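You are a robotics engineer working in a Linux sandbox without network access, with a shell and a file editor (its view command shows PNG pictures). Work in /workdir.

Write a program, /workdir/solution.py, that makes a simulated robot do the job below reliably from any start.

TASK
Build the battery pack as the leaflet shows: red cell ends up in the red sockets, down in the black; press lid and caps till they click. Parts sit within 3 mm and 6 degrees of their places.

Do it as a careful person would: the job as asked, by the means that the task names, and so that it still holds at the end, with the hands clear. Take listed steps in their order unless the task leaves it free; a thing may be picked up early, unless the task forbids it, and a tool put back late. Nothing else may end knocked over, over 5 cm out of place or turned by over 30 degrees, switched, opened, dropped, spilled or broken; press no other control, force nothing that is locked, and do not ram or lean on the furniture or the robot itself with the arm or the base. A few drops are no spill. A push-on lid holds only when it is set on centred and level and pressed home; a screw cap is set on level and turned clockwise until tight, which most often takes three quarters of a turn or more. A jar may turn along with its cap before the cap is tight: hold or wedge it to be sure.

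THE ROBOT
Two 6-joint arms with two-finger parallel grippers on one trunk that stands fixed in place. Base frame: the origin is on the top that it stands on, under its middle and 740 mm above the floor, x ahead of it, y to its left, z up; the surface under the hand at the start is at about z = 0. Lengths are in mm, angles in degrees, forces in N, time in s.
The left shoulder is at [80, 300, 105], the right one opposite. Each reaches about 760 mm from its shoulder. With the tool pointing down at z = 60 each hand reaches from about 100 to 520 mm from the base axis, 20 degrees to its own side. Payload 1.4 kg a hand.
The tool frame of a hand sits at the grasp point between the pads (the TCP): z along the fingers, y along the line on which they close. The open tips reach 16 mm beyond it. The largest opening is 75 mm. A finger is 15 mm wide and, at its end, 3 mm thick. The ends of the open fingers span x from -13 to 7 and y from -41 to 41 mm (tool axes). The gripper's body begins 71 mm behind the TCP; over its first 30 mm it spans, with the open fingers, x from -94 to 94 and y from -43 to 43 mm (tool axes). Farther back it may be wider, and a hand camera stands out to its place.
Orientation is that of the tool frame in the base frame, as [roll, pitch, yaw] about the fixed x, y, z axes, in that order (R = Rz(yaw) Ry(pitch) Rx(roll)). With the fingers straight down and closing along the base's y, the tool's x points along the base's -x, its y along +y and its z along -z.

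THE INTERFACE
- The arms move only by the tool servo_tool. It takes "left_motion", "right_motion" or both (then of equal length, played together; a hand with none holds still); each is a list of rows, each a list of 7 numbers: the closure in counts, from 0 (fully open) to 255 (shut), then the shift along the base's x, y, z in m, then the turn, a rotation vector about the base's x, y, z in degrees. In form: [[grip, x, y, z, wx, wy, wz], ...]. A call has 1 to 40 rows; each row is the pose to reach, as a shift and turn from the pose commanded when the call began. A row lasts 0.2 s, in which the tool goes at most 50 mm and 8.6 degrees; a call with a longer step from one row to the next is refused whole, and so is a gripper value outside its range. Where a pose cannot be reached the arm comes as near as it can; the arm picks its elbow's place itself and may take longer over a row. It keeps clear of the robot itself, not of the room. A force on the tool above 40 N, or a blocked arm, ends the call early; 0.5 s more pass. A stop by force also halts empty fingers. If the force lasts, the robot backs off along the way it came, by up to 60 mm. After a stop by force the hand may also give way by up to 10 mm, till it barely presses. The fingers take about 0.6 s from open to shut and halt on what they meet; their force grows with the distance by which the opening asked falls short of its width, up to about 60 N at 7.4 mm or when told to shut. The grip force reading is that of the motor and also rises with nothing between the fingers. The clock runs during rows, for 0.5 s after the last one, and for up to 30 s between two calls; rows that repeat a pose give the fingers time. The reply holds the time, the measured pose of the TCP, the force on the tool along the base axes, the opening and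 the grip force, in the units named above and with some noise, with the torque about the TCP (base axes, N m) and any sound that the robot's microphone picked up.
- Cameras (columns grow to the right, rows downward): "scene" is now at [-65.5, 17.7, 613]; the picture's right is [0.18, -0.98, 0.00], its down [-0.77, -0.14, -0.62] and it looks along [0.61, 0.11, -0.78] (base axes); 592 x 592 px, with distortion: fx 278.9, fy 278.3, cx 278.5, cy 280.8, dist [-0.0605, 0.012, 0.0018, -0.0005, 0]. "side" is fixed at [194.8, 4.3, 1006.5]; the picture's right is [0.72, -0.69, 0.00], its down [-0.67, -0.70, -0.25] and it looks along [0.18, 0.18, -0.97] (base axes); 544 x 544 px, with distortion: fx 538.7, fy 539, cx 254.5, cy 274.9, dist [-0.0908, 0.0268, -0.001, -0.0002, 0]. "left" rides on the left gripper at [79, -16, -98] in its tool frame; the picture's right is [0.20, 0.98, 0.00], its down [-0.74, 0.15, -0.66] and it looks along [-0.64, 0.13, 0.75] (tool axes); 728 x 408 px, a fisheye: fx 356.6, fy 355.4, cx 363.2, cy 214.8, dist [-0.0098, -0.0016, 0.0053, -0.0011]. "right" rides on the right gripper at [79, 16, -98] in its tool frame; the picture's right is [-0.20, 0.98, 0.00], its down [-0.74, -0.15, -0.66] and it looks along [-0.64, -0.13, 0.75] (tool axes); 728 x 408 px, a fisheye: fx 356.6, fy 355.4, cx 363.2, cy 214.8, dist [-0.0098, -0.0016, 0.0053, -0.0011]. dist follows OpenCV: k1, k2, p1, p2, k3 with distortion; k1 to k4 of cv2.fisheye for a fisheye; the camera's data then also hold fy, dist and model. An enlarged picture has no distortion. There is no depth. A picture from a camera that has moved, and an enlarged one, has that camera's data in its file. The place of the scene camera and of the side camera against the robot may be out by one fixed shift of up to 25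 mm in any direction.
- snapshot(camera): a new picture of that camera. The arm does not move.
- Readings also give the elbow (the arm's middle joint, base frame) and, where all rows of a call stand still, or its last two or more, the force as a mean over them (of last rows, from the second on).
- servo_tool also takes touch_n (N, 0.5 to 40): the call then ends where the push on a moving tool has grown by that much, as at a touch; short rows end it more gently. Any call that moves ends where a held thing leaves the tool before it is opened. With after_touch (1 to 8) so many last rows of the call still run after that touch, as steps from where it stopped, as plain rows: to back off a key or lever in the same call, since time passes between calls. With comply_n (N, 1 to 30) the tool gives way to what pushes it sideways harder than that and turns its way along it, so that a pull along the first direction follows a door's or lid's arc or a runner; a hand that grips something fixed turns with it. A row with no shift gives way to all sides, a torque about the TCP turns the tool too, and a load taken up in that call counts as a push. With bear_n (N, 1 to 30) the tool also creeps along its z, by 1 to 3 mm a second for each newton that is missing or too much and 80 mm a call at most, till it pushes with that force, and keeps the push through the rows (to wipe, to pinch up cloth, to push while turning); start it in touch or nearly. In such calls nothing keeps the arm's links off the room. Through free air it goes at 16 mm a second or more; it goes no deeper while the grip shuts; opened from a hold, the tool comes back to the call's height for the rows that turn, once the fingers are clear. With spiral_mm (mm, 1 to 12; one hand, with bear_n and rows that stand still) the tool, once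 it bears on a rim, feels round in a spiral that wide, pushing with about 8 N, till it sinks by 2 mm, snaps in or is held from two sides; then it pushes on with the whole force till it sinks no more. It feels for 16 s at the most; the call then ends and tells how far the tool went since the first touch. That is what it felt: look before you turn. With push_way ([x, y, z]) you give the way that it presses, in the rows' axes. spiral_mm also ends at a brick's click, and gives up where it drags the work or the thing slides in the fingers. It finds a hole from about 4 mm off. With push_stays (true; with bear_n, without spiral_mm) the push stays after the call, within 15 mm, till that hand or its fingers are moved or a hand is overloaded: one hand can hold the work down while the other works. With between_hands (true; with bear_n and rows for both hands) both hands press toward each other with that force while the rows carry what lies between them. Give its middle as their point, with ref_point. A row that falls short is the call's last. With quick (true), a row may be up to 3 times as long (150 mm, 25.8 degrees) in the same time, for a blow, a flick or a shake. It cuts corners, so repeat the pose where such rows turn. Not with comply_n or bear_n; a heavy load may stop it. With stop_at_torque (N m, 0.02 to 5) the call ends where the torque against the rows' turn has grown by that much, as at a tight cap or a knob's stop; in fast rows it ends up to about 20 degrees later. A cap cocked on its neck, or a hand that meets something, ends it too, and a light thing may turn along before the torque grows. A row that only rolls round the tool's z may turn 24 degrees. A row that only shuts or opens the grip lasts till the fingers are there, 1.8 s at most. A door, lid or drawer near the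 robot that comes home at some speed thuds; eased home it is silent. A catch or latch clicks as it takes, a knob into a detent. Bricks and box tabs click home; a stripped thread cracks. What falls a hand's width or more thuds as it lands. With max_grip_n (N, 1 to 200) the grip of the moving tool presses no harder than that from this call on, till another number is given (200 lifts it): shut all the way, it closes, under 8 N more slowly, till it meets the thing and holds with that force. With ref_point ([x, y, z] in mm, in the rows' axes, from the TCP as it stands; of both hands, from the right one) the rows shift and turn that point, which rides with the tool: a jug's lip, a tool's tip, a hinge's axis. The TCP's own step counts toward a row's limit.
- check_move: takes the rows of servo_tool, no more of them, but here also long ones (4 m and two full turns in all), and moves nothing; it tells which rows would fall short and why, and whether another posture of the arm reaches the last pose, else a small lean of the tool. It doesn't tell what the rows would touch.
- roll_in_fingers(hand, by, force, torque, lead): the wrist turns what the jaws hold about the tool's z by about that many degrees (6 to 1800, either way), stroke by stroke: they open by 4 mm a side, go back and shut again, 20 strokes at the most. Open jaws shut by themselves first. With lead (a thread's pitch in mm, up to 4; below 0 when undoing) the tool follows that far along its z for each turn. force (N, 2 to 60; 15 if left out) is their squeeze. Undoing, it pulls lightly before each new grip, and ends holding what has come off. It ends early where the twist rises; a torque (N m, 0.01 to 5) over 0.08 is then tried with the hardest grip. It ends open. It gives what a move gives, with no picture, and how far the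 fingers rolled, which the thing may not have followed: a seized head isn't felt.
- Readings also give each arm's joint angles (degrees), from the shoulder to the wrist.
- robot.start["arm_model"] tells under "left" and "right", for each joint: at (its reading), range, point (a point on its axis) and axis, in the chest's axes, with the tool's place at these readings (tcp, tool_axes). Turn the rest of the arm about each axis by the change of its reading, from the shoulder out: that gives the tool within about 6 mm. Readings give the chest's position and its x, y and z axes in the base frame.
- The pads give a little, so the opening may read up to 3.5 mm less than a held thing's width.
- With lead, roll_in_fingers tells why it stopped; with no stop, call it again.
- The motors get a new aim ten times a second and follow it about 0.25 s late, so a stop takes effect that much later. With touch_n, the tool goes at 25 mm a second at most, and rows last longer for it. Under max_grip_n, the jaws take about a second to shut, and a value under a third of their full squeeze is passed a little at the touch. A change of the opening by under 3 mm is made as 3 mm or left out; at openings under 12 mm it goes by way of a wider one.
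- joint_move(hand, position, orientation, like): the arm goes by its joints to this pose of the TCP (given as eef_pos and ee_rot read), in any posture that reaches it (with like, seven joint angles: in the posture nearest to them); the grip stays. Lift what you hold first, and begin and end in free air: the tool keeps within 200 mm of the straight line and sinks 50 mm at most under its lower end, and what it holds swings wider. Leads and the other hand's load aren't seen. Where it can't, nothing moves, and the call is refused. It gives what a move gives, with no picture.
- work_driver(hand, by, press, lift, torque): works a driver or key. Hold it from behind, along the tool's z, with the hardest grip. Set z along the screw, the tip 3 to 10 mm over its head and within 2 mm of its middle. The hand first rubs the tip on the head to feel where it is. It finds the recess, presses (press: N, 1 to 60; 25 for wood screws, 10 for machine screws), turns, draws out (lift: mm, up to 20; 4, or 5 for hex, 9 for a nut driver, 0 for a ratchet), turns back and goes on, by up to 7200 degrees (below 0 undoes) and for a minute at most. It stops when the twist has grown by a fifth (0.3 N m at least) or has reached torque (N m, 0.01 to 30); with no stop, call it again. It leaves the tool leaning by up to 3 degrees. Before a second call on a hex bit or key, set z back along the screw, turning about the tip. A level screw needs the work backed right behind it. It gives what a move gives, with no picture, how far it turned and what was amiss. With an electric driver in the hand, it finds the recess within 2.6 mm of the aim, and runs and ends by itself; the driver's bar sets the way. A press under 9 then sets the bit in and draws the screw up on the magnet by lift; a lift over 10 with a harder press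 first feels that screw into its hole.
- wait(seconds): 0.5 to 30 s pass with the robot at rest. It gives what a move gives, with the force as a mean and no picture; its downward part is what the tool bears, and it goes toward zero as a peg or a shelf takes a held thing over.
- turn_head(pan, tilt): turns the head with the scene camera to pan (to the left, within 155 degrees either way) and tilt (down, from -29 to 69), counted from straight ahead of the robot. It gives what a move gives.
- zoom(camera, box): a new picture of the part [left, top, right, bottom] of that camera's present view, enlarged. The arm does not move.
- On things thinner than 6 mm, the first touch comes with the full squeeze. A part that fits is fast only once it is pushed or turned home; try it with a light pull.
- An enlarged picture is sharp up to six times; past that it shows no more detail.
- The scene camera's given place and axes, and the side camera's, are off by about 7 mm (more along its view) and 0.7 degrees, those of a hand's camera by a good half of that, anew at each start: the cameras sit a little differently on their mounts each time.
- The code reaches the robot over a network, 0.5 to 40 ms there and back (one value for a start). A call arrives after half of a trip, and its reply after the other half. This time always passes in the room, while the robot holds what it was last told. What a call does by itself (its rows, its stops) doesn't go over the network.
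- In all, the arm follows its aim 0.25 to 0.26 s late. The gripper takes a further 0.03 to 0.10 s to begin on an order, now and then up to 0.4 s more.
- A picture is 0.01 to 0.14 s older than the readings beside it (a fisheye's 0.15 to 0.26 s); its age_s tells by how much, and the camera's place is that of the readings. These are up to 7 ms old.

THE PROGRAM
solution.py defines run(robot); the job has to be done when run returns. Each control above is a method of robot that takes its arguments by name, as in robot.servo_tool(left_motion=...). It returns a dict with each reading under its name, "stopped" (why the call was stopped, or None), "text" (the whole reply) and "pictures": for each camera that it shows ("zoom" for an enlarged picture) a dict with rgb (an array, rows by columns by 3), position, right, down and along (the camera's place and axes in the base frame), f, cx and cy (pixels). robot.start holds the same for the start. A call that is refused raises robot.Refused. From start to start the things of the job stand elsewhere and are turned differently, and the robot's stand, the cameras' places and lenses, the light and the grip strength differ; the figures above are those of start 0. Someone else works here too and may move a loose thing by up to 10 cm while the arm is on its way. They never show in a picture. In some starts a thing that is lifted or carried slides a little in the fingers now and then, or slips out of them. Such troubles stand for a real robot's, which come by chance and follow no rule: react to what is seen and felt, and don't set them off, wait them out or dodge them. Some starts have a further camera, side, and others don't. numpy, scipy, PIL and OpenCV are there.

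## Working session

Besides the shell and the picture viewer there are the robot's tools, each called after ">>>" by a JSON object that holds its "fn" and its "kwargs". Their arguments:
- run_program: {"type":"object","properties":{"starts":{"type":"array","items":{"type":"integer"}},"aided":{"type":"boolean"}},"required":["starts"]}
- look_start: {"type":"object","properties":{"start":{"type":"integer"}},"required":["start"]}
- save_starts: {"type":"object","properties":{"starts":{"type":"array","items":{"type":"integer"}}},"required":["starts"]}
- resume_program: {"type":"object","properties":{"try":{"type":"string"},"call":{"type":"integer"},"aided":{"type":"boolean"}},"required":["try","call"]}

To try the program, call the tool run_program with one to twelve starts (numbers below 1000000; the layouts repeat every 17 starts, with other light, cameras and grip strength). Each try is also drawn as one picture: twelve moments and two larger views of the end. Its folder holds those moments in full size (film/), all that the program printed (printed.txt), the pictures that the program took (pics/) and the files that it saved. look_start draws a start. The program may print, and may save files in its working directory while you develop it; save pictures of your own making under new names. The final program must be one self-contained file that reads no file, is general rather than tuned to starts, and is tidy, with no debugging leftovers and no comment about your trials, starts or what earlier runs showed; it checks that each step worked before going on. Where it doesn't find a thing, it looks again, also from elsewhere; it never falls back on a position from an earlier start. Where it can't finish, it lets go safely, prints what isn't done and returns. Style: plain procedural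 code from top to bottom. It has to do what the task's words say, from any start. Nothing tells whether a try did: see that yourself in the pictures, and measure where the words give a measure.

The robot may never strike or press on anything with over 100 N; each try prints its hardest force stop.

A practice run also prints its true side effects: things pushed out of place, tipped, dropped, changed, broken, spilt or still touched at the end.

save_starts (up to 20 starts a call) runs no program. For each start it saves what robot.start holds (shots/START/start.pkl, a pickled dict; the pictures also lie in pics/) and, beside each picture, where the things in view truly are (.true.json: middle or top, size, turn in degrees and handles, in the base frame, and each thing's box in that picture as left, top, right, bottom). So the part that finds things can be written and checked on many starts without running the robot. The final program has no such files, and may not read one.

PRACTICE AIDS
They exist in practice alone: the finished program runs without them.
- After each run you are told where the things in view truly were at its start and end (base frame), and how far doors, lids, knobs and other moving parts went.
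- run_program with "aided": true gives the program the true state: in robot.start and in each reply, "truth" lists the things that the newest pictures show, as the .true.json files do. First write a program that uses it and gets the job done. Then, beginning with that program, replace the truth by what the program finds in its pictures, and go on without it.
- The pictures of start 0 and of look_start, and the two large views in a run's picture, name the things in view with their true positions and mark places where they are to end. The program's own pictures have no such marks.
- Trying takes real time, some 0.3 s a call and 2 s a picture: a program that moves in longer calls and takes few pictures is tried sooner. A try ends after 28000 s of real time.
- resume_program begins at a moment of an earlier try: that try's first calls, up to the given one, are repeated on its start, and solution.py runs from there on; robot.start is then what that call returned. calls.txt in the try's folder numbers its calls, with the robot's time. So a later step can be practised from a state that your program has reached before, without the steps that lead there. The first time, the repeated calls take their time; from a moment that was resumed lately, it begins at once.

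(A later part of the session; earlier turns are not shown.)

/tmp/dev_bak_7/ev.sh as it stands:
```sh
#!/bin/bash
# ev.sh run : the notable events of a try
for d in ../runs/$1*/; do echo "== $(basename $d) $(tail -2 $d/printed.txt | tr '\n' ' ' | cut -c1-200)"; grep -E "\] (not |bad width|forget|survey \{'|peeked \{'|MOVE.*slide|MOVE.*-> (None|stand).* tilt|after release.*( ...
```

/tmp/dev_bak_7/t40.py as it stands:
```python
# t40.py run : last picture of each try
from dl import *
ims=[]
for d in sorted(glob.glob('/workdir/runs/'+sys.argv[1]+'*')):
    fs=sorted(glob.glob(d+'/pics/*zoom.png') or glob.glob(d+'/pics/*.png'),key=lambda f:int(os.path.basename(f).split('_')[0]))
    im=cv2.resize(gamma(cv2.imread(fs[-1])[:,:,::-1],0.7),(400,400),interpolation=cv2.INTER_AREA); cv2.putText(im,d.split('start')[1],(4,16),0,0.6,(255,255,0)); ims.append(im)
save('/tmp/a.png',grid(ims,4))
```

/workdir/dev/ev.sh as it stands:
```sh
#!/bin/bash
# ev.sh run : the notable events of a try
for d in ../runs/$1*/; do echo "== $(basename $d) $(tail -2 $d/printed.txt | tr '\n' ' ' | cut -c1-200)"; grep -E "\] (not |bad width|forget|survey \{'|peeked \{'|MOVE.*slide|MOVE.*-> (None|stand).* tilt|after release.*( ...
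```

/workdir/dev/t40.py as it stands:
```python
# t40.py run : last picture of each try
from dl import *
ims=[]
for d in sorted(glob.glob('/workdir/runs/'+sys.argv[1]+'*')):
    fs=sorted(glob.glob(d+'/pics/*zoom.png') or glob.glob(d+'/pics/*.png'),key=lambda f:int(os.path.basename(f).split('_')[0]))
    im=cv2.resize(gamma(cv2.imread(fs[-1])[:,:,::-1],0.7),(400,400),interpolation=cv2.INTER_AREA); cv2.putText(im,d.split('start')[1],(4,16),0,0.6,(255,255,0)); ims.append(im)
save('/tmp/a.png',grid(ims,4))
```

>>> {"fn": "run_program", "kwargs": {"starts": [1009,1026,1043,1015,1032,1049,1000,1001,1002,1003,1004,1005], "aided": true}}

```text
start 1009: the program ran to its end; ended at 1490 s after 811 calls; force stops 0; side effects: none; picture: runs/049_start1009/film.png
truly, at the start (base frame, mm): cell holder middle [356.0, 30.0, 48.0], turned 6.0 degrees; pack cell middle [96.0, -146.0, 33.0], turned -139.0 degrees; pack cell middle [366.0, 129.0, 33.0], turned -123.0 degrees; pack cell middle [128.0, 25.0, 33.0], turned -127.0 degrees; pack cell middle [54.0, -69.0, 33.0], turned 107.0 degrees; pack cell middle [69.0, 145.0, 38.0], turned 4.0 degrees; pack cell middle [107.0, 107.0, 38.0], turned 4.0 degrees; pack cell middle [143.0, 109.0, 38.0], turned 4.0 degrees; pack cell middle [177.0, 151.0, 38.0], turned 4.0 degrees; contact bridge middle [417.0, 197.0, 12.0], turned 61.0 degrees; contact bridge middle [643.0, 114.0, 12.0], turned 176.0 degrees; contact bridge middle [691.0, 184.0, 12.0], turned -91.0 degrees; contact bridge middle [685.0, -45.0, 12.0], turned -36.0 degrees; balancer board middle [370.0, -122.0, 7.0], turned -58.0 degrees; pack lid middle [380.0, -62.0, 5.0], turned 0.0 degrees; red terminal cap middle [625.0, 11.0, 9.0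], turned 23.0 degrees
truly, at the end (base frame, mm): cell holder middle [356.0, 30.0, 48.0], turned 6.0 degrees; pack cell middle [307.0, 7.0, 40.0], turned -176.0 degrees; pack cell middle [341.0, 10.0, 40.0], turned -85.0 degrees; pack cell middle [408.0, 17.0, 40.0], turned -179.0 degrees; pack cell middle [374.0, 14.0, 40.0], turned 53.0 degrees; pack cell middle [405.0, 53.0, 40.0], turned -86.0 degrees; pack cell middle [337.0, 46.0, 40.0], turned -52.0 degrees; pack cell middle [371.0, 50.0, 40.0], turned 18.0 degrees; pack cell middle [303.0, 42.0, 40.0], turned -46.0 degrees; contact bridge middle [407.0, 35.0, 75.0], turned 7.0 degrees; contact bridge middle [373.0, 31.0, 75.0], turned -174.0 degrees; contact bridge middle [305.0, 25.0, 75.0], turned -174.0 degrees; contact bridge middle [339.0, 28.0, 75.0], turned 6.0 degrees; balancer board middle [462.0, 41.0, 35.0], turned 6.0 degrees; pack lid middle [356.0, 30.0, 92.0], turned 6.0 degrees; red terminal cap middle [251.0, 0.0, 36.0], turned 82.0 degrees
The pack is built.
calls 811 real 2083 clock 1489.9

start 1026: the program ran to its end; ended at 1586 s after 848 calls; force stops 0; side effects: none; picture: runs/049_start1026/film.png
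truly, at the start (base frame, mm): cell holder middle [356.0, 30.0, 48.0], turned 6.0 degrees; pack cell middle [96.0, -146.0, 33.0], turned -139.0 degrees; pack cell middle [366.0, 129.0, 33.0], turned -123.0 degrees; pack cell middle [128.0, 25.0, 33.0], turned -127.0 degrees; pack cell middle [54.0, -69.0, 33.0], turned 107.0 degrees; pack cell middle [69.0, 145.0, 38.0], turned 4.0 degrees; pack cell middle [107.0, 107.0, 38.0], turned 4.0 degrees; pack cell middle [143.0, 109.0, 38.0], turned 4.0 degrees; pack cell middle [177.0, 151.0, 38.0], turned 4.0 degrees; contact bridge middle [417.0, 197.0, 12.0], turned 61.0 degrees; contact bridge middle [643.0, 114.0, 12.0], turned 176.0 degrees; contact bridge middle [691.0, 184.0, 12.0], turned -91.0 degrees; contact bridge middle [685.0, -45.0, 12.0], turned -36.0 degrees; balancer board middle [370.0, -122.0, 7.0], turned -58.0 degrees; pack lid middle [380.0, -62.0, 5.0], turned 0.0 degrees; red terminal cap middle [625.0, 11.0, 9.0], turned 23.0 degrees
truly, at the end (base frame, mm): cell holder middle [356.0, 30.0, 48.0], turned 6.0 degrees; pack cell middle [307.0, 6.0, 40.0], turned -178.0 degrees; pack cell middle [341.0, 10.0, 40.0], turned -86.0 degrees; pack cell middle [408.0, 17.0, 40.0], turned 162.0 degrees; pack cell middle [374.0, 13.0, 40.0], turned 36.0 degrees; pack cell middle [405.0, 53.0, 40.0], turned -85.0 degrees; pack cell middle [337.0, 46.0, 40.0], turned -71.0 degrees; pack cell middle [371.0, 49.0, 40.0], turned 21.0 degrees; pack cell middle [303.0, 42.0, 40.0], turned -57.0 degrees; contact bridge middle [407.0, 35.0, 75.0], turned 6.0 degrees; contact bridge middle [373.0, 31.0, 75.0], turned -174.0 degrees; contact bridge middle [305.0, 24.0, 75.0], turned -174.0 degrees; contact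 bridge middle [339.0, 28.0, 75.0], turned 6.0 degrees; balancer board middle [464.0, 41.0, 35.0], turned 6.0 degrees; pack lid middle [356.0, 30.0, 92.0], turned 6.0 degrees; red terminal cap middle [251.0, 0.0, 36.0], turned 81.0 degrees
The pack is built.
calls 848 real 2186 clock 1586.2

start 1043: the program ran to its end; ended at 1640 s after 904 calls; force stops 0; side effects: none; picture: runs/049_start1043/film.png
truly, at the start (base frame, mm): cell holder middle [356.0, 30.0, 48.0], turned 6.0 degrees; pack cell middle [96.0, -146.0, 33.0], turned -139.0 degrees; pack cell middle [366.0, 129.0, 33.0], turned -123.0 degrees; pack cell middle [128.0, 25.0, 33.0], turned -127.0 degrees; pack cell middle [54.0, -69.0, 33.0], turned 107.0 degrees; pack cell middle [69.0, 145.0, 38.0], turned 4.0 degrees; pack cell middle [107.0, 107.0, 38.0], turned 4.0 degrees; pack cell middle [143.0, 109.0, 38.0], turned 4.0 degrees; pack cell middle [177.0, 151.0, 38.0], turned 4.0 degrees; contact bridge middle [417.0, 197.0, 12.0], turned 61.0 degrees; contact bridge middle [643.0, 114.0, 12.0], turned 176.0 degrees; contact bridge middle [691.0, 184.0, 12.0], turned -91.0 degrees; contact bridge middle [685.0, -45.0, 12.0], turned -36.0 degrees; balancer board middle [370.0, -122.0, 7.0], turned -58.0 degrees; pack lid middle [380.0, -62.0, 5.0], turned 0.0 degrees; red terminal cap middle [625.0, 11.0, 9.0], turned 23.0 degrees
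truly, at the end (base frame, mm): cell holder middle [356.0, 30.0, 48.0], turned 6.0 degrees; pack cell middle [307.0, 6.0, 40.0], turned -176.0 degrees; pack cell middle [341.0, 10.0, 40.0], turned -85.0 degrees; pack cell middle [408.0, 17.0, 40.0], turned 180.0 degrees; pack cell middle [374.0, 13.0, 40.0], turned 37.0 degrees; pack cell middle [405.0, 53.0, 40.0], turned -85.0 degrees; pack cell middle [337.0, 46.0, 40.0], turned -70.0 degrees; pack cell middle [371.0, 49.0, 40.0], turned 21.0 degrees; pack cell middle [303.0, 42.0, 40.0], turned -56.0 degrees; contact bridge middle [406.0, 35.0, 75.0], turned 6.0 degrees; contact bridge middle [373.0, 32.0, 75.0], turned -174.0 degrees; contact bridge middle [305.0, 24.0, 75.0], turned -174.0 degrees; contact bridge middle [339.0, 28.0, 75.0], turned 6.0 degrees; balancer board middle [464.0, 41.0, 35.0], turned 6.0 degrees; pack lid middle [356.0, 30.0, 92.0], turned 6.0 degrees; red terminal cap middle [251.0, 0.0, 36.0], turned -123.0 degrees
The pack is built.
calls 904 real 2211 clock 1639.5

start 1015: the program ran to its end; ended at 1701 s after 934 calls; force stops 0; side effects: none; picture: runs/049_start1015/film.png
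truly, at the start (base frame, mm): cell holder middle [380.0, 38.0, 48.0], turned 0.0 degrees; pack cell middle [300.0, -147.0, 33.0], turned -124.0 degrees; pack cell middle [171.0, -49.0, 33.0], turned -156.0 degrees; pack cell middle [382.0, 192.0, 33.0], turned 84.0 degrees; pack cell middle [312.0, -92.0, 33.0], turned -180.0 degrees; pack cell middle [85.0, 98.0, 38.0], turned 23.0 degrees; pack cell middle [134.0, 75.0, 38.0], turned 23.0 degrees; pack cell middle [167.0, 89.0, 38.0], turned 23.0 degrees; pack cell middle [184.0, 140.0, 38.0], turned 23.0 degrees; contact bridge middle [762.0, 102.0, 12.0], turned -45.0 degrees; contact bridge middle [628.0, -45.0, 12.0], turned -161.0 degrees; contact bridge middle [442.0, 153.0, 12.0], turned -48.0 degrees; contact bridge middle [500.0, -177.0, 12.0], turned -64.0 degrees; balancer board middle [689.0, 183.0, 7.0], turned -14.0 degrees; pack lid middle [443.0, -70.0, 5.0], turned -7.0 degrees; red terminal cap middle [625.0, 67.0, 9.0], turned 162.0 degrees
truly, at the end (base frame, mm): cell holder middle [380.0, 38.0, 48.0], turned 0.0 degrees; pack cell middle [329.0, 20.0, 40.0], turned -139.0 degrees; pack cell middle [397.0, 20.0, 40.0], turned -78.0 degrees; pack cell middle [431.0, 20.0, 40.0], turned 100.0 degrees; pack cell middle [363.0, 20.0, 40.0], turned 152.0 degrees; pack cell middle [397.0, 56.0, 40.0], turned 105.0 degrees; pack cell middle [329.0, 56.0, 40.0], turned 89.0 degrees; pack cell middle [363.0, 56.0, 40.0], turned 32.0 degrees; pack cell middle [431.0, 56.0, 40.0], turned 61.0 degrees; contact bridge middle [329.0, 38.0, 75.0], turned 0.0 degrees; contact bridge middle [363.0, 38.0, 75.0], turned 180.0 degrees; contact bridge middle [431.0, 38.0, 75.0], turned 0.0 degrees; contact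 bridge middle [397.0, 38.0, 75.0], turned 0.0 degrees; balancer board middle [489.0, 38.0, 35.0], turned 0.0 degrees; pack lid middle [380.0, 38.0, 92.0], turned 0.0 degrees; red terminal cap middle [273.0, 20.0, 36.0], turned 104.0 degrees
The lid slipped in the right hand.
The pack is built.
calls 934 real 2315 clock 1700.5

start 1032: the program ran to its end; ended at 1689 s after 930 calls; force stops 0; side effects: none; picture: runs/049_start1032/film.png
truly, at the start (base frame, mm): cell holder middle [380.0, 38.0, 48.0], turned 0.0 degrees; pack cell middle [300.0, -147.0, 33.0], turned -124.0 degrees; pack cell middle [171.0, -49.0, 33.0], turned -156.0 degrees; pack cell middle [382.0, 192.0, 33.0], turned 84.0 degrees; pack cell middle [312.0, -92.0, 33.0], turned -180.0 degrees; pack cell middle [85.0, 98.0, 38.0], turned 23.0 degrees; pack cell middle [134.0, 75.0, 38.0], turned 23.0 degrees; pack cell middle [167.0, 89.0, 38.0], turned 23.0 degrees; pack cell middle [184.0, 140.0, 38.0], turned 23.0 degrees; contact bridge middle [762.0, 102.0, 12.0], turned -45.0 degrees; contact bridge middle [628.0, -45.0, 12.0], turned -161.0 degrees; contact bridge middle [442.0, 153.0, 12.0], turned -48.0 degrees; contact bridge middle [500.0, -177.0, 12.0], turned -64.0 degrees; balancer board middle [689.0, 183.0, 7.0], turned -14.0 degrees; pack lid middle [443.0, -70.0, 5.0], turned -7.0 degrees; red terminal cap middle [625.0, 67.0, 9.0], turned 162.0 degrees
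truly, at the end (base frame, mm): cell holder middle [380.0, 38.0, 48.0], turned 0.0 degrees; pack cell middle [329.0, 20.0, 40.0], turned -154.0 degrees; pack cell middle [397.0, 20.0, 40.0], turned -80.0 degrees; pack cell middle [431.0, 20.0, 40.0], turned 99.0 degrees; pack cell middle [363.0, 20.0, 40.0], turned 152.0 degrees; pack cell middle [397.0, 56.0, 40.0], turned 107.0 degrees; pack cell middle [329.0, 56.0, 40.0], turned 90.0 degrees; pack cell middle [363.0, 56.0, 40.0], turned 31.0 degrees; pack cell middle [431.0, 56.0, 40.0], turned 46.0 degrees; contact bridge middle [329.0, 38.0, 75.0], turned 0.0 degrees; contact bridge middle [363.0, 38.0, 75.0], turned 180.0 degrees; contact bridge middle [431.0, 38.0, 75.0], turned 0.0 degrees; contact bridge middle [396.0, 38.0, 75.0], turned 0.0 degrees; balancer board middle [489.0, 38.0, 35.0], turned 0.0 degrees; pack lid middle [380.0, 38.0, 92.0], turned 0.0 degrees; red terminal cap middle [273.0, 20.0, 36.0], turned 105.0 degrees
The pack is built.
calls 930 real 2303 clock 1689.0

start 1049: the program ran to its end; ended at 1785 s after 963 calls; force stops 0; side effects: none; picture: runs/049_start1049/film.png
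truly, at the start (base frame, mm): cell holder middle [380.0, 38.0, 48.0], turned 0.0 degrees; pack cell middle [300.0, -147.0, 33.0], turned -124.0 degrees; pack cell middle [171.0, -49.0, 33.0], turned -156.0 degrees; pack cell middle [382.0, 192.0, 33.0], turned 84.0 degrees; pack cell middle [312.0, -92.0, 33.0], turned -180.0 degrees; pack cell middle [85.0, 98.0, 38.0], turned 23.0 degrees; pack cell middle [134.0, 75.0, 38.0], turned 23.0 degrees; pack cell middle [167.0, 89.0, 38.0], turned 23.0 degrees; pack cell middle [184.0, 140.0, 38.0], turned 23.0 degrees; contact bridge middle [762.0, 102.0, 12.0], turned -45.0 degrees; contact bridge middle [628.0, -45.0, 12.0], turned -161.0 degrees; contact bridge middle [442.0, 153.0, 12.0], turned -48.0 degrees; contact bridge middle [500.0, -177.0, 12.0], turned -64.0 degrees; balancer board middle [689.0, 183.0, 7.0], turned -14.0 degrees; pack lid middle [443.0, -70.0, 5.0], turned -7.0 degrees; red terminal cap middle [625.0, 67.0, 9.0], turned 162.0 degrees
truly, at the end (base frame, mm): cell holder middle [380.0, 38.0, 48.0], turned 0.0 degrees; pack cell middle [329.0, 20.0, 40.0], turned -142.0 degrees; pack cell middle [397.0, 20.0, 40.0], turned -82.0 degrees; pack cell middle [431.0, 20.0, 40.0], turned 98.0 degrees; pack cell middle [363.0, 20.0, 40.0], turned 151.0 degrees; pack cell middle [397.0, 56.0, 40.0], turned 93.0 degrees; pack cell middle [329.0, 56.0, 40.0], turned 89.0 degrees; pack cell middle [363.0, 56.0, 40.0], turned 17.0 degrees; pack cell middle [431.0, 56.0, 40.0], turned 74.0 degrees; contact bridge middle [329.0, 38.0, 75.0], turned 0.0 degrees; contact bridge middle [363.0, 38.0, 75.0], turned 180.0 degrees; contact bridge middle [431.0, 38.0, 75.0], turned 0.0 degrees; contact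 bridge middle [397.0, 38.0, 75.0], turned 0.0 degrees; balancer board middle [488.0, 38.0, 35.0], turned 0.0 degrees; pack lid middle [380.0, 38.0, 92.0], turned 0.0 degrees; red terminal cap middle [273.0, 20.0, 36.0], turned 103.0 degrees
The pack is built.
calls 963 real 2353 clock 1784.8

start 1000: the program ran to its end; ended at 1322 s after 762 calls; force stops 0; side effects: none; picture: runs/049_start1000/film.png
truly, at the start (base frame, mm): cell holder middle [388.0, 194.0, 48.0], turned -137.0 degrees; pack cell middle [515.0, 171.0, 33.0], turned -2.0 degrees; pack cell middle [544.0, 442.0, 33.0], turned -26.0 degrees; pack cell middle [452.0, 91.0, 33.0], turned -167.0 degrees; pack cell middle [464.0, 459.0, 33.0], turned -179.0 degrees; pack cell middle [694.0, 356.0, 38.0], turned -122.0 degrees; pack cell middle [641.0, 346.0, 38.0], turned -122.0 degrees; pack cell middle [622.0, 315.0, 38.0], turned -122.0 degrees; pack cell middle [637.0, 264.0, 38.0], turned -122.0 degrees; contact bridge middle [230.0, -9.0, 12.0], turned -3.0 degrees; contact bridge middle [326.0, -112.0, 12.0], turned -81.0 degrees; contact bridge middle [143.0, 169.0, 12.0], turned -135.0 degrees; contact bridge middle [109.0, -83.0, 12.0], turned 10.0 degrees; balancer board middle [390.0, 27.0, 7.0], turned -73.0 degrees; pack lid middle [251.0, 406.0, 5.0], turned 30.0 degrees; red terminal cap middle [415.0, 114.0, 9.0], turned -84.0 degrees
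truly, at the end (base frame, mm): cell holder middle [388.0, 194.0, 48.0], turned -137.0 degrees; pack cell middle [364.0, 196.0, 40.0], turned 42.0 degrees; pack cell middle [338.0, 173.0, 40.0], turned -84.0 degrees; pack cell middle [388.0, 219.0, 40.0], turned -91.0 degrees; pack cell middle [413.0, 242.0, 40.0], turned -169.0 degrees; pack cell middle [363.0, 146.0, 40.0], turned 175.0 degrees; pack cell middle [413.0, 193.0, 40.0], turned -112.0 degrees; pack cell middle [437.0, 216.0, 40.0], turned -78.0 degrees; pack cell middle [388.0, 169.0, 40.0], turned -91.0 degrees; contact bridge middle [426.0, 229.0, 75.0], turned 42.0 degrees; contact bridge middle [375.0, 183.0, 75.0], turned -138.0 degrees; contact bridge middle [351.0, 160.0, 75.0], turned -137.0 degrees; contact bridge middle [400.0, 206.0, 75.0], turned 43.0 degrees; balancer board middle [308.0, 120.0, 35.0], turned 43.0 degrees; pack lid middle [388.0, 194.0, 92.0], turned 43.0 degrees; red terminal cap middle [454.0, 280.0, 36.0], turned 13.0 degrees
The pack is built.
calls 762 real 1828 clock 1322.0

start 1001: the program ran to its end; ended at 1451 s after 833 calls; force stops 0; side effects: none; picture: runs/049_start1001/film.png
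truly, at the start (base frame, mm): cell holder middle [279.0, 345.0, 48.0], turned 146.0 degrees; pack cell middle [417.0, 384.0, 33.0], turned 179.0 degrees; pack cell middle [495.0, 500.0, 33.0], turned -35.0 degrees; pack cell middle [452.0, 283.0, 33.0], turned 150.0 degrees; pack cell middle [247.0, 194.0, 33.0], turned -176.0 degrees; pack cell middle [626.0, 431.0, 38.0], turned -141.0 degrees; pack cell middle [573.0, 440.0, 38.0], turned -141.0 degrees; pack cell middle [545.0, 417.0, 38.0], turned -141.0 degrees; pack cell middle [542.0, 363.0, 38.0], turned -141.0 degrees; contact bridge middle [155.0, 235.0, 12.0], turned 10.0 degrees; contact bridge middle [168.0, -52.0, 12.0], turned 108.0 degrees; contact bridge middle [351.0, 95.0, 12.0], turned 20.0 degrees; contact bridge middle [131.0, 31.0, 12.0], turned -95.0 degrees; balancer board middle [418.0, 161.0, 7.0], turned 38.0 degrees; pack lid middle [354.0, 559.0, 5.0], turned -147.0 degrees; red terminal cap middle [360.0, 203.0, 9.0], turned -118.0 degrees
truly, at the end (base frame, mm): cell holder middle [279.0, 345.0, 48.0], turned 146.0 degrees; pack cell middle [303.0, 350.0, 40.0], turned 133.0 degrees; pack cell middle [247.0, 388.0, 40.0], turned -71.0 degrees; pack cell middle [275.0, 369.0, 40.0], turned 116.0 degrees; pack cell middle [331.0, 331.0, 40.0], turned -150.0 degrees; pack cell middle [227.0, 359.0, 40.0], turned -92.0 degrees; pack cell middle [255.0, 340.0, 40.0], turned 163.0 degrees; pack cell middle [283.0, 321.0, 40.0], turned 164.0 degrees; pack cell middle [311.0, 301.0, 40.0], turned -168.0 degrees; contact bridge middle [237.0, 374.0, 75.0], turned -34.0 degrees; contact bridge middle [293.0, 335.0, 75.0], turned -34.0 degrees; contact bridge middle [321.0, 316.0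, 75.0], turned 145.0 degrees; contact bridge middle [265.0, 354.0, 75.0], turned -35.0 degrees; balancer board middle [190.0, 406.0, 35.0], turned -34.0 degrees; pack lid middle [279.0, 345.0, 92.0], turned 145.0 degrees; red terminal cap middle [378.0, 299.0, 36.0], turned -4.0 degrees
The pack is built.
calls 833 real 1950 clock 1451.4

start 1002: the program ran to its end; ended at 1256 s after 732 calls; force stops 0; side effects: none; picture: runs/049_start1002/film.png
truly, at the start (base frame, mm): cell holder middle [354.0, 244.0, 48.0], turned -129.0 degrees; pack cell middle [668.0, 263.0, 33.0], turned 137.0 degrees; pack cell middle [492.0, 401.0, 33.0], turned 54.0 degrees; pack cell middle [514.0, 567.0, 33.0], turned -37.0 degrees; pack cell middle [487.0, 330.0, 33.0], turned 86.0 degrees; pack cell middle [630.0, 423.0, 38.0], turned -139.0 degrees; pack cell middle [577.0, 429.0, 38.0], turned -139.0 degrees; pack cell middle [550.0, 406.0, 38.0], turned -139.0 degrees; pack cell middle [549.0, 352.0, 38.0], turned -139.0 degrees; contact bridge middle [105.0, -90.0, 12.0], turned -117.0 degrees; contact bridge middle [432.0, 53.0, 12.0], turned 51.0 degrees; contact bridge middle [484.0, 139.0, 12.0], turned -51.0 degrees; contact bridge middle [246.0, 39.0, 12.0], turned -55.0 degrees; balancer board middle [524.0, 262.0, 7.0], turned 44.0 degrees; pack lid middle [337.0, 423.0, 5.0], turned -151.0 degrees; red terminal cap middle [193.0, 58.0, 9.0], turned -28.0 degrees
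truly, at the end (base frame, mm): cell holder middle [354.0, 244.0, 48.0], turned -129.0 degrees; pack cell middle [308.0, 216.0, 40.0], turned 104.0 degrees; pack cell middle [351.0, 268.0, 40.0], turned 95.0 degrees; pack cell middle [330.0, 242.0, 40.0], turned -32.0 degrees; pack cell middle [372.0, 295.0, 40.0], turned 119.0 degrees; pack cell middle [336.0, 193.0, 40.0], turned 145.0 degrees; pack cell middle [357.0, 219.0, 40.0], turned -111.0 degrees; pack cell middle [379.0, 246.0, 40.0], turned -127.0 degrees; pack cell middle [401.0, 272.0, 40.0], turned -90.0 degrees; contact bridge middle [322.0, 205.0, 75.0], turned -130.0 degrees; contact bridge middle [387.0, 284.0, 75.0], turned 50.0 degrees; contact bridge middle [344.0, 231.0, 75.0], turned -129.0 degrees; contact bridge middle [365.0, 257.0, 75.0], turned 51.0 degrees; balancer board middle [285.0, 160.0, 35.0], turned 51.0 degrees; pack lid middle [354.0, 244.0, 92.0], turned -129.0 degrees; red terminal cap middle [408.0, 338.0, 36.0], turned 36.0 degrees
The pack is built.
calls 732 real 1773 clock 1256.0

start 1003: the program ran to its end; ended at 1278 s after 765 calls; force stops 0; side effects: none; picture: runs/049_start1003/film.png
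truly, at the start (base frame, mm): cell holder middle [369.0, 173.0, 48.0], turned 117.0 degrees; pack cell middle [728.0, 426.0, 33.0], turned -130.0 degrees; pack cell middle [453.0, 355.0, 33.0], turned 53.0 degrees; pack cell middle [428.0, 298.0, 33.0], turned -42.0 degrees; pack cell middle [482.0, 311.0, 33.0], turned 83.0 degrees; pack cell middle [592.0, 271.0, 38.0], turned -131.0 degrees; pack cell middle [538.0, 271.0, 38.0], turned -131.0 degrees; pack cell middle [514.0, 244.0, 38.0], turned -131.0 degrees; pack cell middle [521.0, 190.0, 38.0], turned -131.0 degrees; contact bridge middle [341.0, -115.0, 12.0], turned -4.0 degrees; contact bridge middle [158.0, 232.0, 12.0], turned 112.0 degrees; contact bridge middle [186.0, 118.0, 12.0], turned -44.0 degrees; contact bridge middle [143.0, -64.0, 12.0], turned 130.0 degrees; balancer board middle [226.0, 307.0, 7.0], turned 99.0 degrees; pack lid middle [371.0, 442.0, 5.0], turned 72.0 degrees; red terminal cap middle [201.0, -35.0, 9.0], turned -48.0 degrees
truly, at the end (base frame, mm): cell holder middle [369.0, 173.0, 48.0], turned 117.0 degrees; pack cell middle [362.0, 226.0, 40.0], turned -93.0 degrees; pack cell middle [408.0, 135.0, 40.0], turned 20.0 degrees; pack cell middle [393.0, 165.0, 40.0], turned -112.0 degrees; pack cell middle [330.0, 210.0, 40.0], turned -108.0 degrees; pack cell middle [345.0, 179.0, 40.0], turned 162.0 degrees; pack cell middle [360.0, 149.0, 40.0], turned 133.0 degrees; pack cell middle [376.0, 119.0, 40.0], turned -168.0 degrees; contact bridge middle [361.0, 188.0, 75.0], turned 116.0 degrees; contact bridge middle [346.0, 218.0, 75.0], turned 116.0 degrees; contact bridge middle [377.0, 157.0, 75.0], turned 116.0 degrees; contact bridge middle [392.0, 127.0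, 75.0], turned -63.0 degrees; balancer board middle [321.0, 269.0, 35.0], turned -63.0 degrees; pack lid middle [369.0, 173.0, 92.0], turned -63.0 degrees; red terminal cap middle [433.0, 85.0, 36.0], turned 148.0 degrees; black terminal cap middle [401.0, 69.0, 36.0], turned 176.0 degrees
The cell slipped in the left hand.
The pack is built.
calls 765 real 1706 clock 1278.2

start 1004: the program ran to its end; ended at 1612 s after 923 calls; force stops 0; side effects: none; picture: runs/049_start1004/film.png
truly, at the start (base frame, mm): cell holder middle [372.0, 58.0, 48.0], turned -30.0 degrees; pack cell middle [216.0, 44.0, 33.0], turned -14.0 degrees; pack cell middle [524.0, 312.0, 33.0], turned 179.0 degrees; pack cell middle [253.0, 267.0, 33.0], turned 33.0 degrees; pack cell middle [202.0, 235.0, 33.0], turned 160.0 degrees; pack cell middle [398.0, 324.0, 38.0], turned -90.0 degrees; pack cell middle [358.0, 288.0, 38.0], turned -90.0 degrees; pack cell middle [358.0, 252.0, 38.0], turned -90.0 degrees; pack cell middle [398.0, 216.0, 38.0], turned -90.0 degrees; contact bridge middle [320.0, -130.0, 12.0], turned 83.0 degrees; contact bridge middle [569.0, -258.0, 12.0], turned 72.0 degrees; contact bridge middle [180.0, -180.0, 12.0], turned 143.0 degrees; contact bridge middle [586.0, -357.0, 12.0], turned 148.0 degrees; balancer board middle [287.0, -381.0, 7.0], turned 10.0 degrees; pack lid middle [113.0, 54.0, 5.0], turned -97.0 degrees; red terminal cap middle [391.0, -340.0, 9.0], turned 97.0 degrees
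truly, at the end (base frame, mm): cell holder middle [374.0, 59.0, 48.0], turned -29.0 degrees; pack cell middle [409.0, 19.0, 40.0], turned 30.0 degrees; pack cell middle [350.0, 52.0, 40.0], turned 149.0 degrees; pack cell middle [380.0, 35.0, 40.0], turned -10.0 degrees; pack cell middle [321.0, 68.0, 40.0], turned 118.0 degrees; pack cell middle [427.0, 50.0, 40.0], turned -134.0 degrees; pack cell middle [338.0, 100.0, 40.0], turned -118.0 degrees; pack cell middle [368.0, 83.0, 40.0], turned -53.0 degrees; pack cell middle [397.0, 66.0, 40.0], turned -105.0 degrees; contact bridge middle [418.0, 35.0, 75.0], turned 151.0 degrees; contact bridge middle [389.0, 51.0, 75.0], turned 151.0 degrees; contact bridge middle [359.0, 67.0, 75.0], turned 151.0 degrees; contact bridge middle [329.0, 84.0, 75.0], turned 151.0 degrees; balancer board middle [468.0, 7.0, 35.0], turned 151.0 degrees; pack lid middle [374.0, 59.0, 93.0], turned -29.0 degrees; red terminal cap middle [272.0, 96.0, 36.0], turned 103.0 degrees
The pack is built.
calls 923 real 2050 clock 1612.1

start 1005: the program ran to its end; ended at 1534 s after 870 calls; force stops 0; side effects: none; picture: runs/049_start1005/film.png
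truly, at the start (base frame, mm): cell holder middle [357.0, 261.0, 48.0], turned 41.0 degrees; pack cell middle [687.0, 512.0, 33.0], turned -96.0 degrees; pack cell middle [511.0, 342.0, 33.0], turned -5.0 degrees; pack cell middle [421.0, 450.0, 33.0], turned 39.0 degrees; pack cell middle [341.0, 445.0, 33.0], turned 5.0 degrees; pack cell middle [763.0, 368.0, 38.0], turned -137.0 degrees; pack cell middle [709.0, 372.0, 38.0], turned -137.0 degrees; pack cell middle [683.0, 348.0, 38.0], turned -137.0 degrees; pack cell middle [684.0, 294.0, 38.0], turned -137.0 degrees; contact bridge middle [614.0, 212.0, 12.0], turned -65.0 degrees; contact bridge middle [383.0, 162.0, 12.0], turned -38.0 degrees; contact bridge middle [316.0, -134.0, 12.0], turned 95.0 degrees; contact bridge middle [208.0, 102.0, 12.0], turned 22.0 degrees; balancer board middle [494.0, 165.0, 7.0], turned -52.0 degrees; pack lid middle [231.0, 336.0, 5.0], turned 32.0 degrees; red terminal cap middle [249.0, -61.0, 9.0], turned 76.0 degrees
truly, at the end (base frame, mm): cell holder middle [357.0, 261.0, 48.0], turned 41.0 degrees; pack cell middle [356.0, 236.0, 40.0], turned -82.0 degrees; pack cell middle [381.0, 258.0, 40.0], turned 29.0 degrees; pack cell middle [307.0, 241.0, 40.0], turned -109.0 degrees; pack cell middle [407.0, 280.0, 40.0], turned 121.0 degrees; pack cell middle [330.0, 214.0, 40.0], turned -119.0 degrees; pack cell middle [332.0, 263.0, 40.0], turned 156.0 degrees; pack cell middle [358.0, 285.0, 40.0], turned -98.0 degrees; pack cell middle [384.0, 307.0, 40.0], turned -128.0 degrees; contact bridge middle [319.0, 227.0, 75.0], turned -139.0 degrees; contact bridge middle [370.0, 271.0, 75.0], turned -140.0 degrees; contact bridge middle [344.0, 250.0, 75.0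], turned 41.0 degrees; contact bridge middle [396.0, 294.0, 75.0], turned 41.0 degrees; balancer board middle [440.0, 331.0, 35.0], turned 41.0 degrees; pack lid middle [357.0, 261.0, 92.0], turned 41.0 degrees; red terminal cap middle [288.0, 177.0, 36.0], turned 156.0 degrees
The pack is built.
calls 870 real 2012 clock 1534.1
```

```bash
cd /workdir/dev; ./ev.sh 049 | uniq -f1 -c | grep -v "pressing.* 1$" | cut -c1-150; OMP_NUM_THREADS=1 python t41.py 049 | cut -c1-200; OMP_NUM_THREADS=1 python t40.py 049; for d in ../runs/049*; do echo $(basename $d) $(grep "  post" $d/trace.txt | awk '$3>=0.95 && $4>=0.9 {printf "%s ",$5}'); done
```

```text
      1 == 049_start1000 The pack is built. calls 762 real 1828 clock 1322.0 
      1 [16] forget cell 3 [631 269 32]
      1 [456] MOVE right board None [372 58 6] -> None [321 -168. 7.] tilt 5 5
      1 [580] MOVE left red_cap None [405 120 8] -> None [314 510 9] tilt 5 5
      1 [646] after release red_cap None 0
      1 [667] MOVE left black_cap None [138 35 8] -> None [163 -18 13] tilt 28 44
      1 == 049_start1001 The pack is built. calls 833 real 1950 clock 1451.4 
      1 [21] survey {'lid': 1}
      1 [464] MOVE left board None [395 142 6] -> None [143 -33. 7.] tilt 0 0
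      1 [534] MOVE left lid None [353 557 9] slide [-0. -35. 0.] tilt 10
      1 [550] forget lid [353 557 9]
      1 [689] MOVE left black_cap None [326 164 8] -> None [165 -14 9] tilt 0 0
      1 [752] not placed black_cap
      1 == 049_start1002 The pack is built. calls 732 real 1773 clock 1256.0 
      1 [432] MOVE left board None [495 246 6] -> None [233 -108. 7.] tilt 10 10
      1 [612] MOVE left black_cap None [238 314 9] -> None [150 -14 9] tilt 4 4
      1 [646] MOVE left black_cap None [149 -14 8] -> None [315. 510. 11] tilt 49 40
      1 == 049_start1003 The pack is built. calls 765 real 1706 clock 1278.2 
      1 [117] forget cell 5 [536 271 66]
      1 [425] forget bridge 3 [337 -115 0]
      1 [425] NSW bridge 3 True False inf 0
      1 [590] MOVE right red_cap None [197 -34 8] -> None [224 -74 9] tilt 5 5
      1 [672] MOVE right black_cap None [378 -166 8] -> None [165 -15 9] tilt 0 0
      1 == 049_start1004 The pack is built. calls 923 real 2050 clock 1612.1 
      1 [482] MOVE right board None [267 -383 6] -> None [281 -54 7.] tilt 0 0
      1 [510] MOVE right board None [281 -54 6] -> stand [436 -164 5] tilt 40 50
      1 [668] MOVE right red_cap None [397 -336 8] -> None [300. -149 9] tilt 10 10
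      1 [766] MOVE right black_cap None [391 -92 8] -> None [150 -59 9] tilt 10 10
      1 [847] not placed black_cap
      1 == 049_start1005 The pack is built. calls 870 real 2012 clock 1534.1 
      1 [150] MOVE left cell 5 None [428 454 32] -> None [240. 15. 9] tilt 60 30
      2 [338] after release cell 7 None 0
      1 [341] MOVE left cell None [772 369 36] -> None [135. -90. 9] tilt 70 20
      1 [564] MOVE left board None [485 187 6] -> None [143 108. 7.] tilt 15 15
      1 [598] MOVE right board None [143 108 6] -> stand [406 69 5] tilt 30 60
      1 == 049_start1009 The pack is built. calls 811 real 2083 clock 1489.9 
      1 [7] forget cell 2 [145 124 37]
      1 [455] MOVE right bridge 4 None [697 -53 0] slide [-154 -41 0.] tilt 45
      1 [483] forget bridge 4 [697 -53 0]
      1 [517] MOVE right board None [366 -101 7] -> stand [584 127 5] tilt 25 65
      1 [521] forget board [366 -101 7]
      1 [521] NSW board True False inf 0
      1 [521] MOVE right board None [365 -160 6] -> stand [584 126 5] tilt 25 65
      1 [647] MOVE right red_cap None [638 4 8] slide [-138 -80. 0.] tilt 45
      1 [664] forget red_cap [638 4 8]
      1 [668] MOVE right red_cap None [497 -73 9] -> None [389 -270 9] tilt 5 5
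      1 == 049_start1015 The pack is built. calls 934 real 2315 clock 1700.5 
      1 [402] MOVE left bridge 3 None [778 104 -0] slide [-63 -63 0.] tilt 66
      1 [428] forget bridge 3 [777 104 0]
      1 [432] MOVE left bridge 3 None [721 52 0] slide [-80. -138 0.] tilt 52
      1 [461] forget bridge 3 [721 52 0]
      1 [503] MOVE left board None [677 192 6] -> None [241. -95 7.] tilt 48 48
      1 [538] MOVE left board None [216 18 6] -> stand [585 133 5] tilt 25 65
      1 [624] not ready high lid
      1 [626] forget lid [452 -66 43]
      1 [686] MOVE left red_cap None [641 67 8] slide [-51 -30. 0.] tilt 38
      1 [703] forget red_cap [641 67 8]
      1 [704] MOVE right red_cap None [590 38 9.] -> None [255. -89 9] tilt 44 44
      1 [811] MOVE left black_cap None [617 208 8] slide [-160. 0. 0.] tilt 30
      1 [828] forget black_cap [617 208 8]
      1 [829] MOVE left black_cap None [456 210 9] -> None [165 -44 9] tilt 10 10
      1 == 049_start1026 The pack is built. calls 848 real 2186 clock 1586.2 
      1 [38] NSW cell False True 2 0
      1 [427] MOVE right bridge 4 None [697 -55 0] slide [-138 -80. 0.] tilt 52
      1 [455] forget bridge 4 [698 -55 0]
      1 [491] MOVE right board None [366 -103 7] -> stand [585 124 5] tilt 26 65
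      1 [532] not placed board
      1 [555] MOVE left board None [253 -89 7] -> stand [588 123 5] tilt 34 55
      1 [689] MOVE right red_cap None [636 1 8] slide [-138 -80. 0.] tilt 45
      1 [704] forget red_cap [636 0 8]
      1 [705] MOVE right red_cap None [496 -76 9] -> None [374 -270 9] tilt 5 5
      1 == 049_start1032 The pack is built. calls 930 real 2303 clock 1689.0 
      1 [7] forget cell 4 [167 85 37]
      1 [426] MOVE left bridge 3 None [777 104 0] slide [-63 -63 0.] tilt 66
      1 [452] forget bridge 3 [776 104 0]
      1 [456] MOVE left bridge 3 None [717 47 0] slide [-80. -138 0.] tilt 52
      1 [484] forget bridge 3 [717 46 0]
      1 [524] MOVE left board None [676 192 6] -> None [241. -95 7.] tilt 48 48
      1 [561] MOVE left board None [216 18 6] -> stand [584 134 5] tilt 25 65
      1 [607] NSW board True True 1 2
      1 [703] MOVE left red_cap None [640 68 8] slide [-51 -30. 0.] tilt 38
      1 [720] forget red_cap [641 68 8]
      1 [721] MOVE right red_cap None [588 36 9] -> None [255. -89 9] tilt 45 45
      1 [762] NSW red_cap True True 48 1
      1 [817] MOVE left black_cap None [618 208 8] slide [-160. 0. 0.] tilt 30
      1 [835] forget black_cap [618 209 8]
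      1 [836] MOVE left black_cap None [455 211 9] -> None [210 15 9] tilt 5 5
      1 == 049_start1043 The pack is built. calls 904 real 2211 clock 1639.5 
      1 [41] NSW cell 2 False True 2 0
      1 [459] MOVE right bridge 4 None [698 -52 0] slide [-154 -41 0.] tilt 45
      1 [481] forget bridge 4 [697 -52 0]
      1 [524] MOVE right board None [366 -101 7] -> stand [584 127 5] tilt 26 65
      1 [583] not ready high board
      1 [723] MOVE right red_cap None [638 4 8] slide [-49 -49 0.] tilt 60
      1 [741] forget red_cap [638 4 8]
      1 [742] MOVE left red_cap None [610 -25 9] -> None [149 -15 9] tilt 48 48
      1 == 049_start1049 The pack is built. calls 963 real 2353 clock 1784.8 
      1 [8] forget cell 3 [137 89 37]
      1 [428] MOVE left bridge 3 None [778 102 0] slide [-63 -63 0.] tilt 66
      1 [454] forget bridge 3 [777 102 0]
      1 [458] MOVE left bridge 3 None [722 50 0] slide [-80. -138 0.] tilt 52
      1 [483] forget bridge 3 [722 50 0]
      1 [526] MOVE left board None [677 191 6] -> None [241. -95 7.] tilt 48 48
      1 [564] MOVE left board None [216 18 6] -> stand [585 133 5] tilt 25 65
      1 [567] forget board [216 18. 6]
      1 [567] NSW board True False inf 0
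      1 [567] MOVE right board None [186 -42 6] -> None [283. -120. 7.] tilt 2 2
      1 [600] MOVE left board None [282 -119 6] -> stand [585 133 5] tilt 34 55
      1 [647] NSW board True True 1 1
      1 [741] MOVE left red_cap None [641 68 8] slide [-51 -30. 0.] tilt 38
      1 [758] forget red_cap [641 68 8]
      1 [759] MOVE right red_cap None [590 36. 9] -> None [210 15 9] tilt 45 45
      1 [858] MOVE left black_cap None [617 208 8] slide [-160. 0. 0.] tilt 30
      1 [872] forget black_cap [617 209 8]
      1 [873] MOVE left black_cap None [457 210 9] -> None [210 15 9] tilt 5 5
000 dict_values([1, 8, 4, 1, 1, 1]) worst 1.1 mm 3 deg BdBdBdBdRuRuRuRu snaps [574, 664, 751] maxF 18
001 dict_values([1, 8, 4, 1, 1, 1]) worst 1.1 mm 1 deg BdBdBdBdRuRuRuRu snaps [601, 686, 822] maxF 25
002 dict_values([1, 8, 4, 1, 1, 1]) worst 1.0 mm 3 deg BdBdBdBdRuRuRuRu snaps [551, 609, 724] maxF 20
003 dict_values([1, 8, 4, 1, 1, 1]) worst 1.1 mm 1 deg BdBdBdBdRuRuRuRu snaps [584, 669, 760] maxF 19
004 dict_values([1, 8, 4, 1, 1, 1]) worst 1.0 mm 0 deg BdBdBdBdRuRuRuRu snaps [663, 763, 917] maxF 24
005 dict_values([1, 8, 4, 1, 1, 1]) worst 1.7 mm 2 deg BdBdBdBdRuRuRuRu snaps [730, 790, 863] maxF 24
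009 dict_values([1, 8, 4, 1, 1, 1]) worst 1.4 mm 2 deg BdBdBdBdRuRuRuRu snaps [641, 747, 805] maxF 20
015 dict_values([1, 8, 4, 1, 1, 1]) worst 1.0 mm 3 deg BdBdBdBdRuRuRuRu snaps [680, 808, 928] maxF 27
026 dict_values([1, 8, 4, 1, 1, 1]) worst 1.2 mm 3 deg BdBdBdBdRuRuRuRu snaps [683, 787, 842] maxF 22
032 dict_values([1, 8, 4, 1, 1, 1]) worst 1.0 mm 2 deg BdBdBdBdRuRuRuRu snaps [697, 814, 924] maxF 21
043 dict_values([1, 8, 4, 1, 1, 1]) worst 1.2 mm 2 deg BdBdBdBdRuRuRuRu snaps [717, 839, 895] maxF 25
049 dict_values([1, 8, 4, 1, 1, 1]) worst 0.0 mm 0 deg BdBdBdBdRuRuRuRu snaps [735, 855, 957] maxF 23
049_start1000 -0.12 -0.17
049_start1001 -0.16 -0.17 -0.17 -0.17 -0.17 -0.18
049_start1002 -0.17 -0.23
049_start1003 -0.14 -0.14 -0.14 -0.14 -0.15 -0.17
049_start1004 -0.17 -0.18 -0.18 -0.18 -0.18 -0.18
049_start1005 -0.16 -0.15 -0.15 -0.14 -0.15 -0.12
049_start1009 -0.14 -0.12 -0.11 -0.1 -0.1 -0.14
049_start1015 -0.07 -0.08 -0.08 -0.08 -0.08 -0.12
049_start1026 -0.1 -0.05 -0.04 -0.04 -0.05 -0.14
049_start1032 -0.09 -0.09 -0.09 -0.09 -0.08 -0.17
049_start1043 -0.04 0.01 0.0 0.01 0.0 -0.08
049_start1049 -0.14 -0.14 -0.13 -0.13 -0.15 -0.18
```

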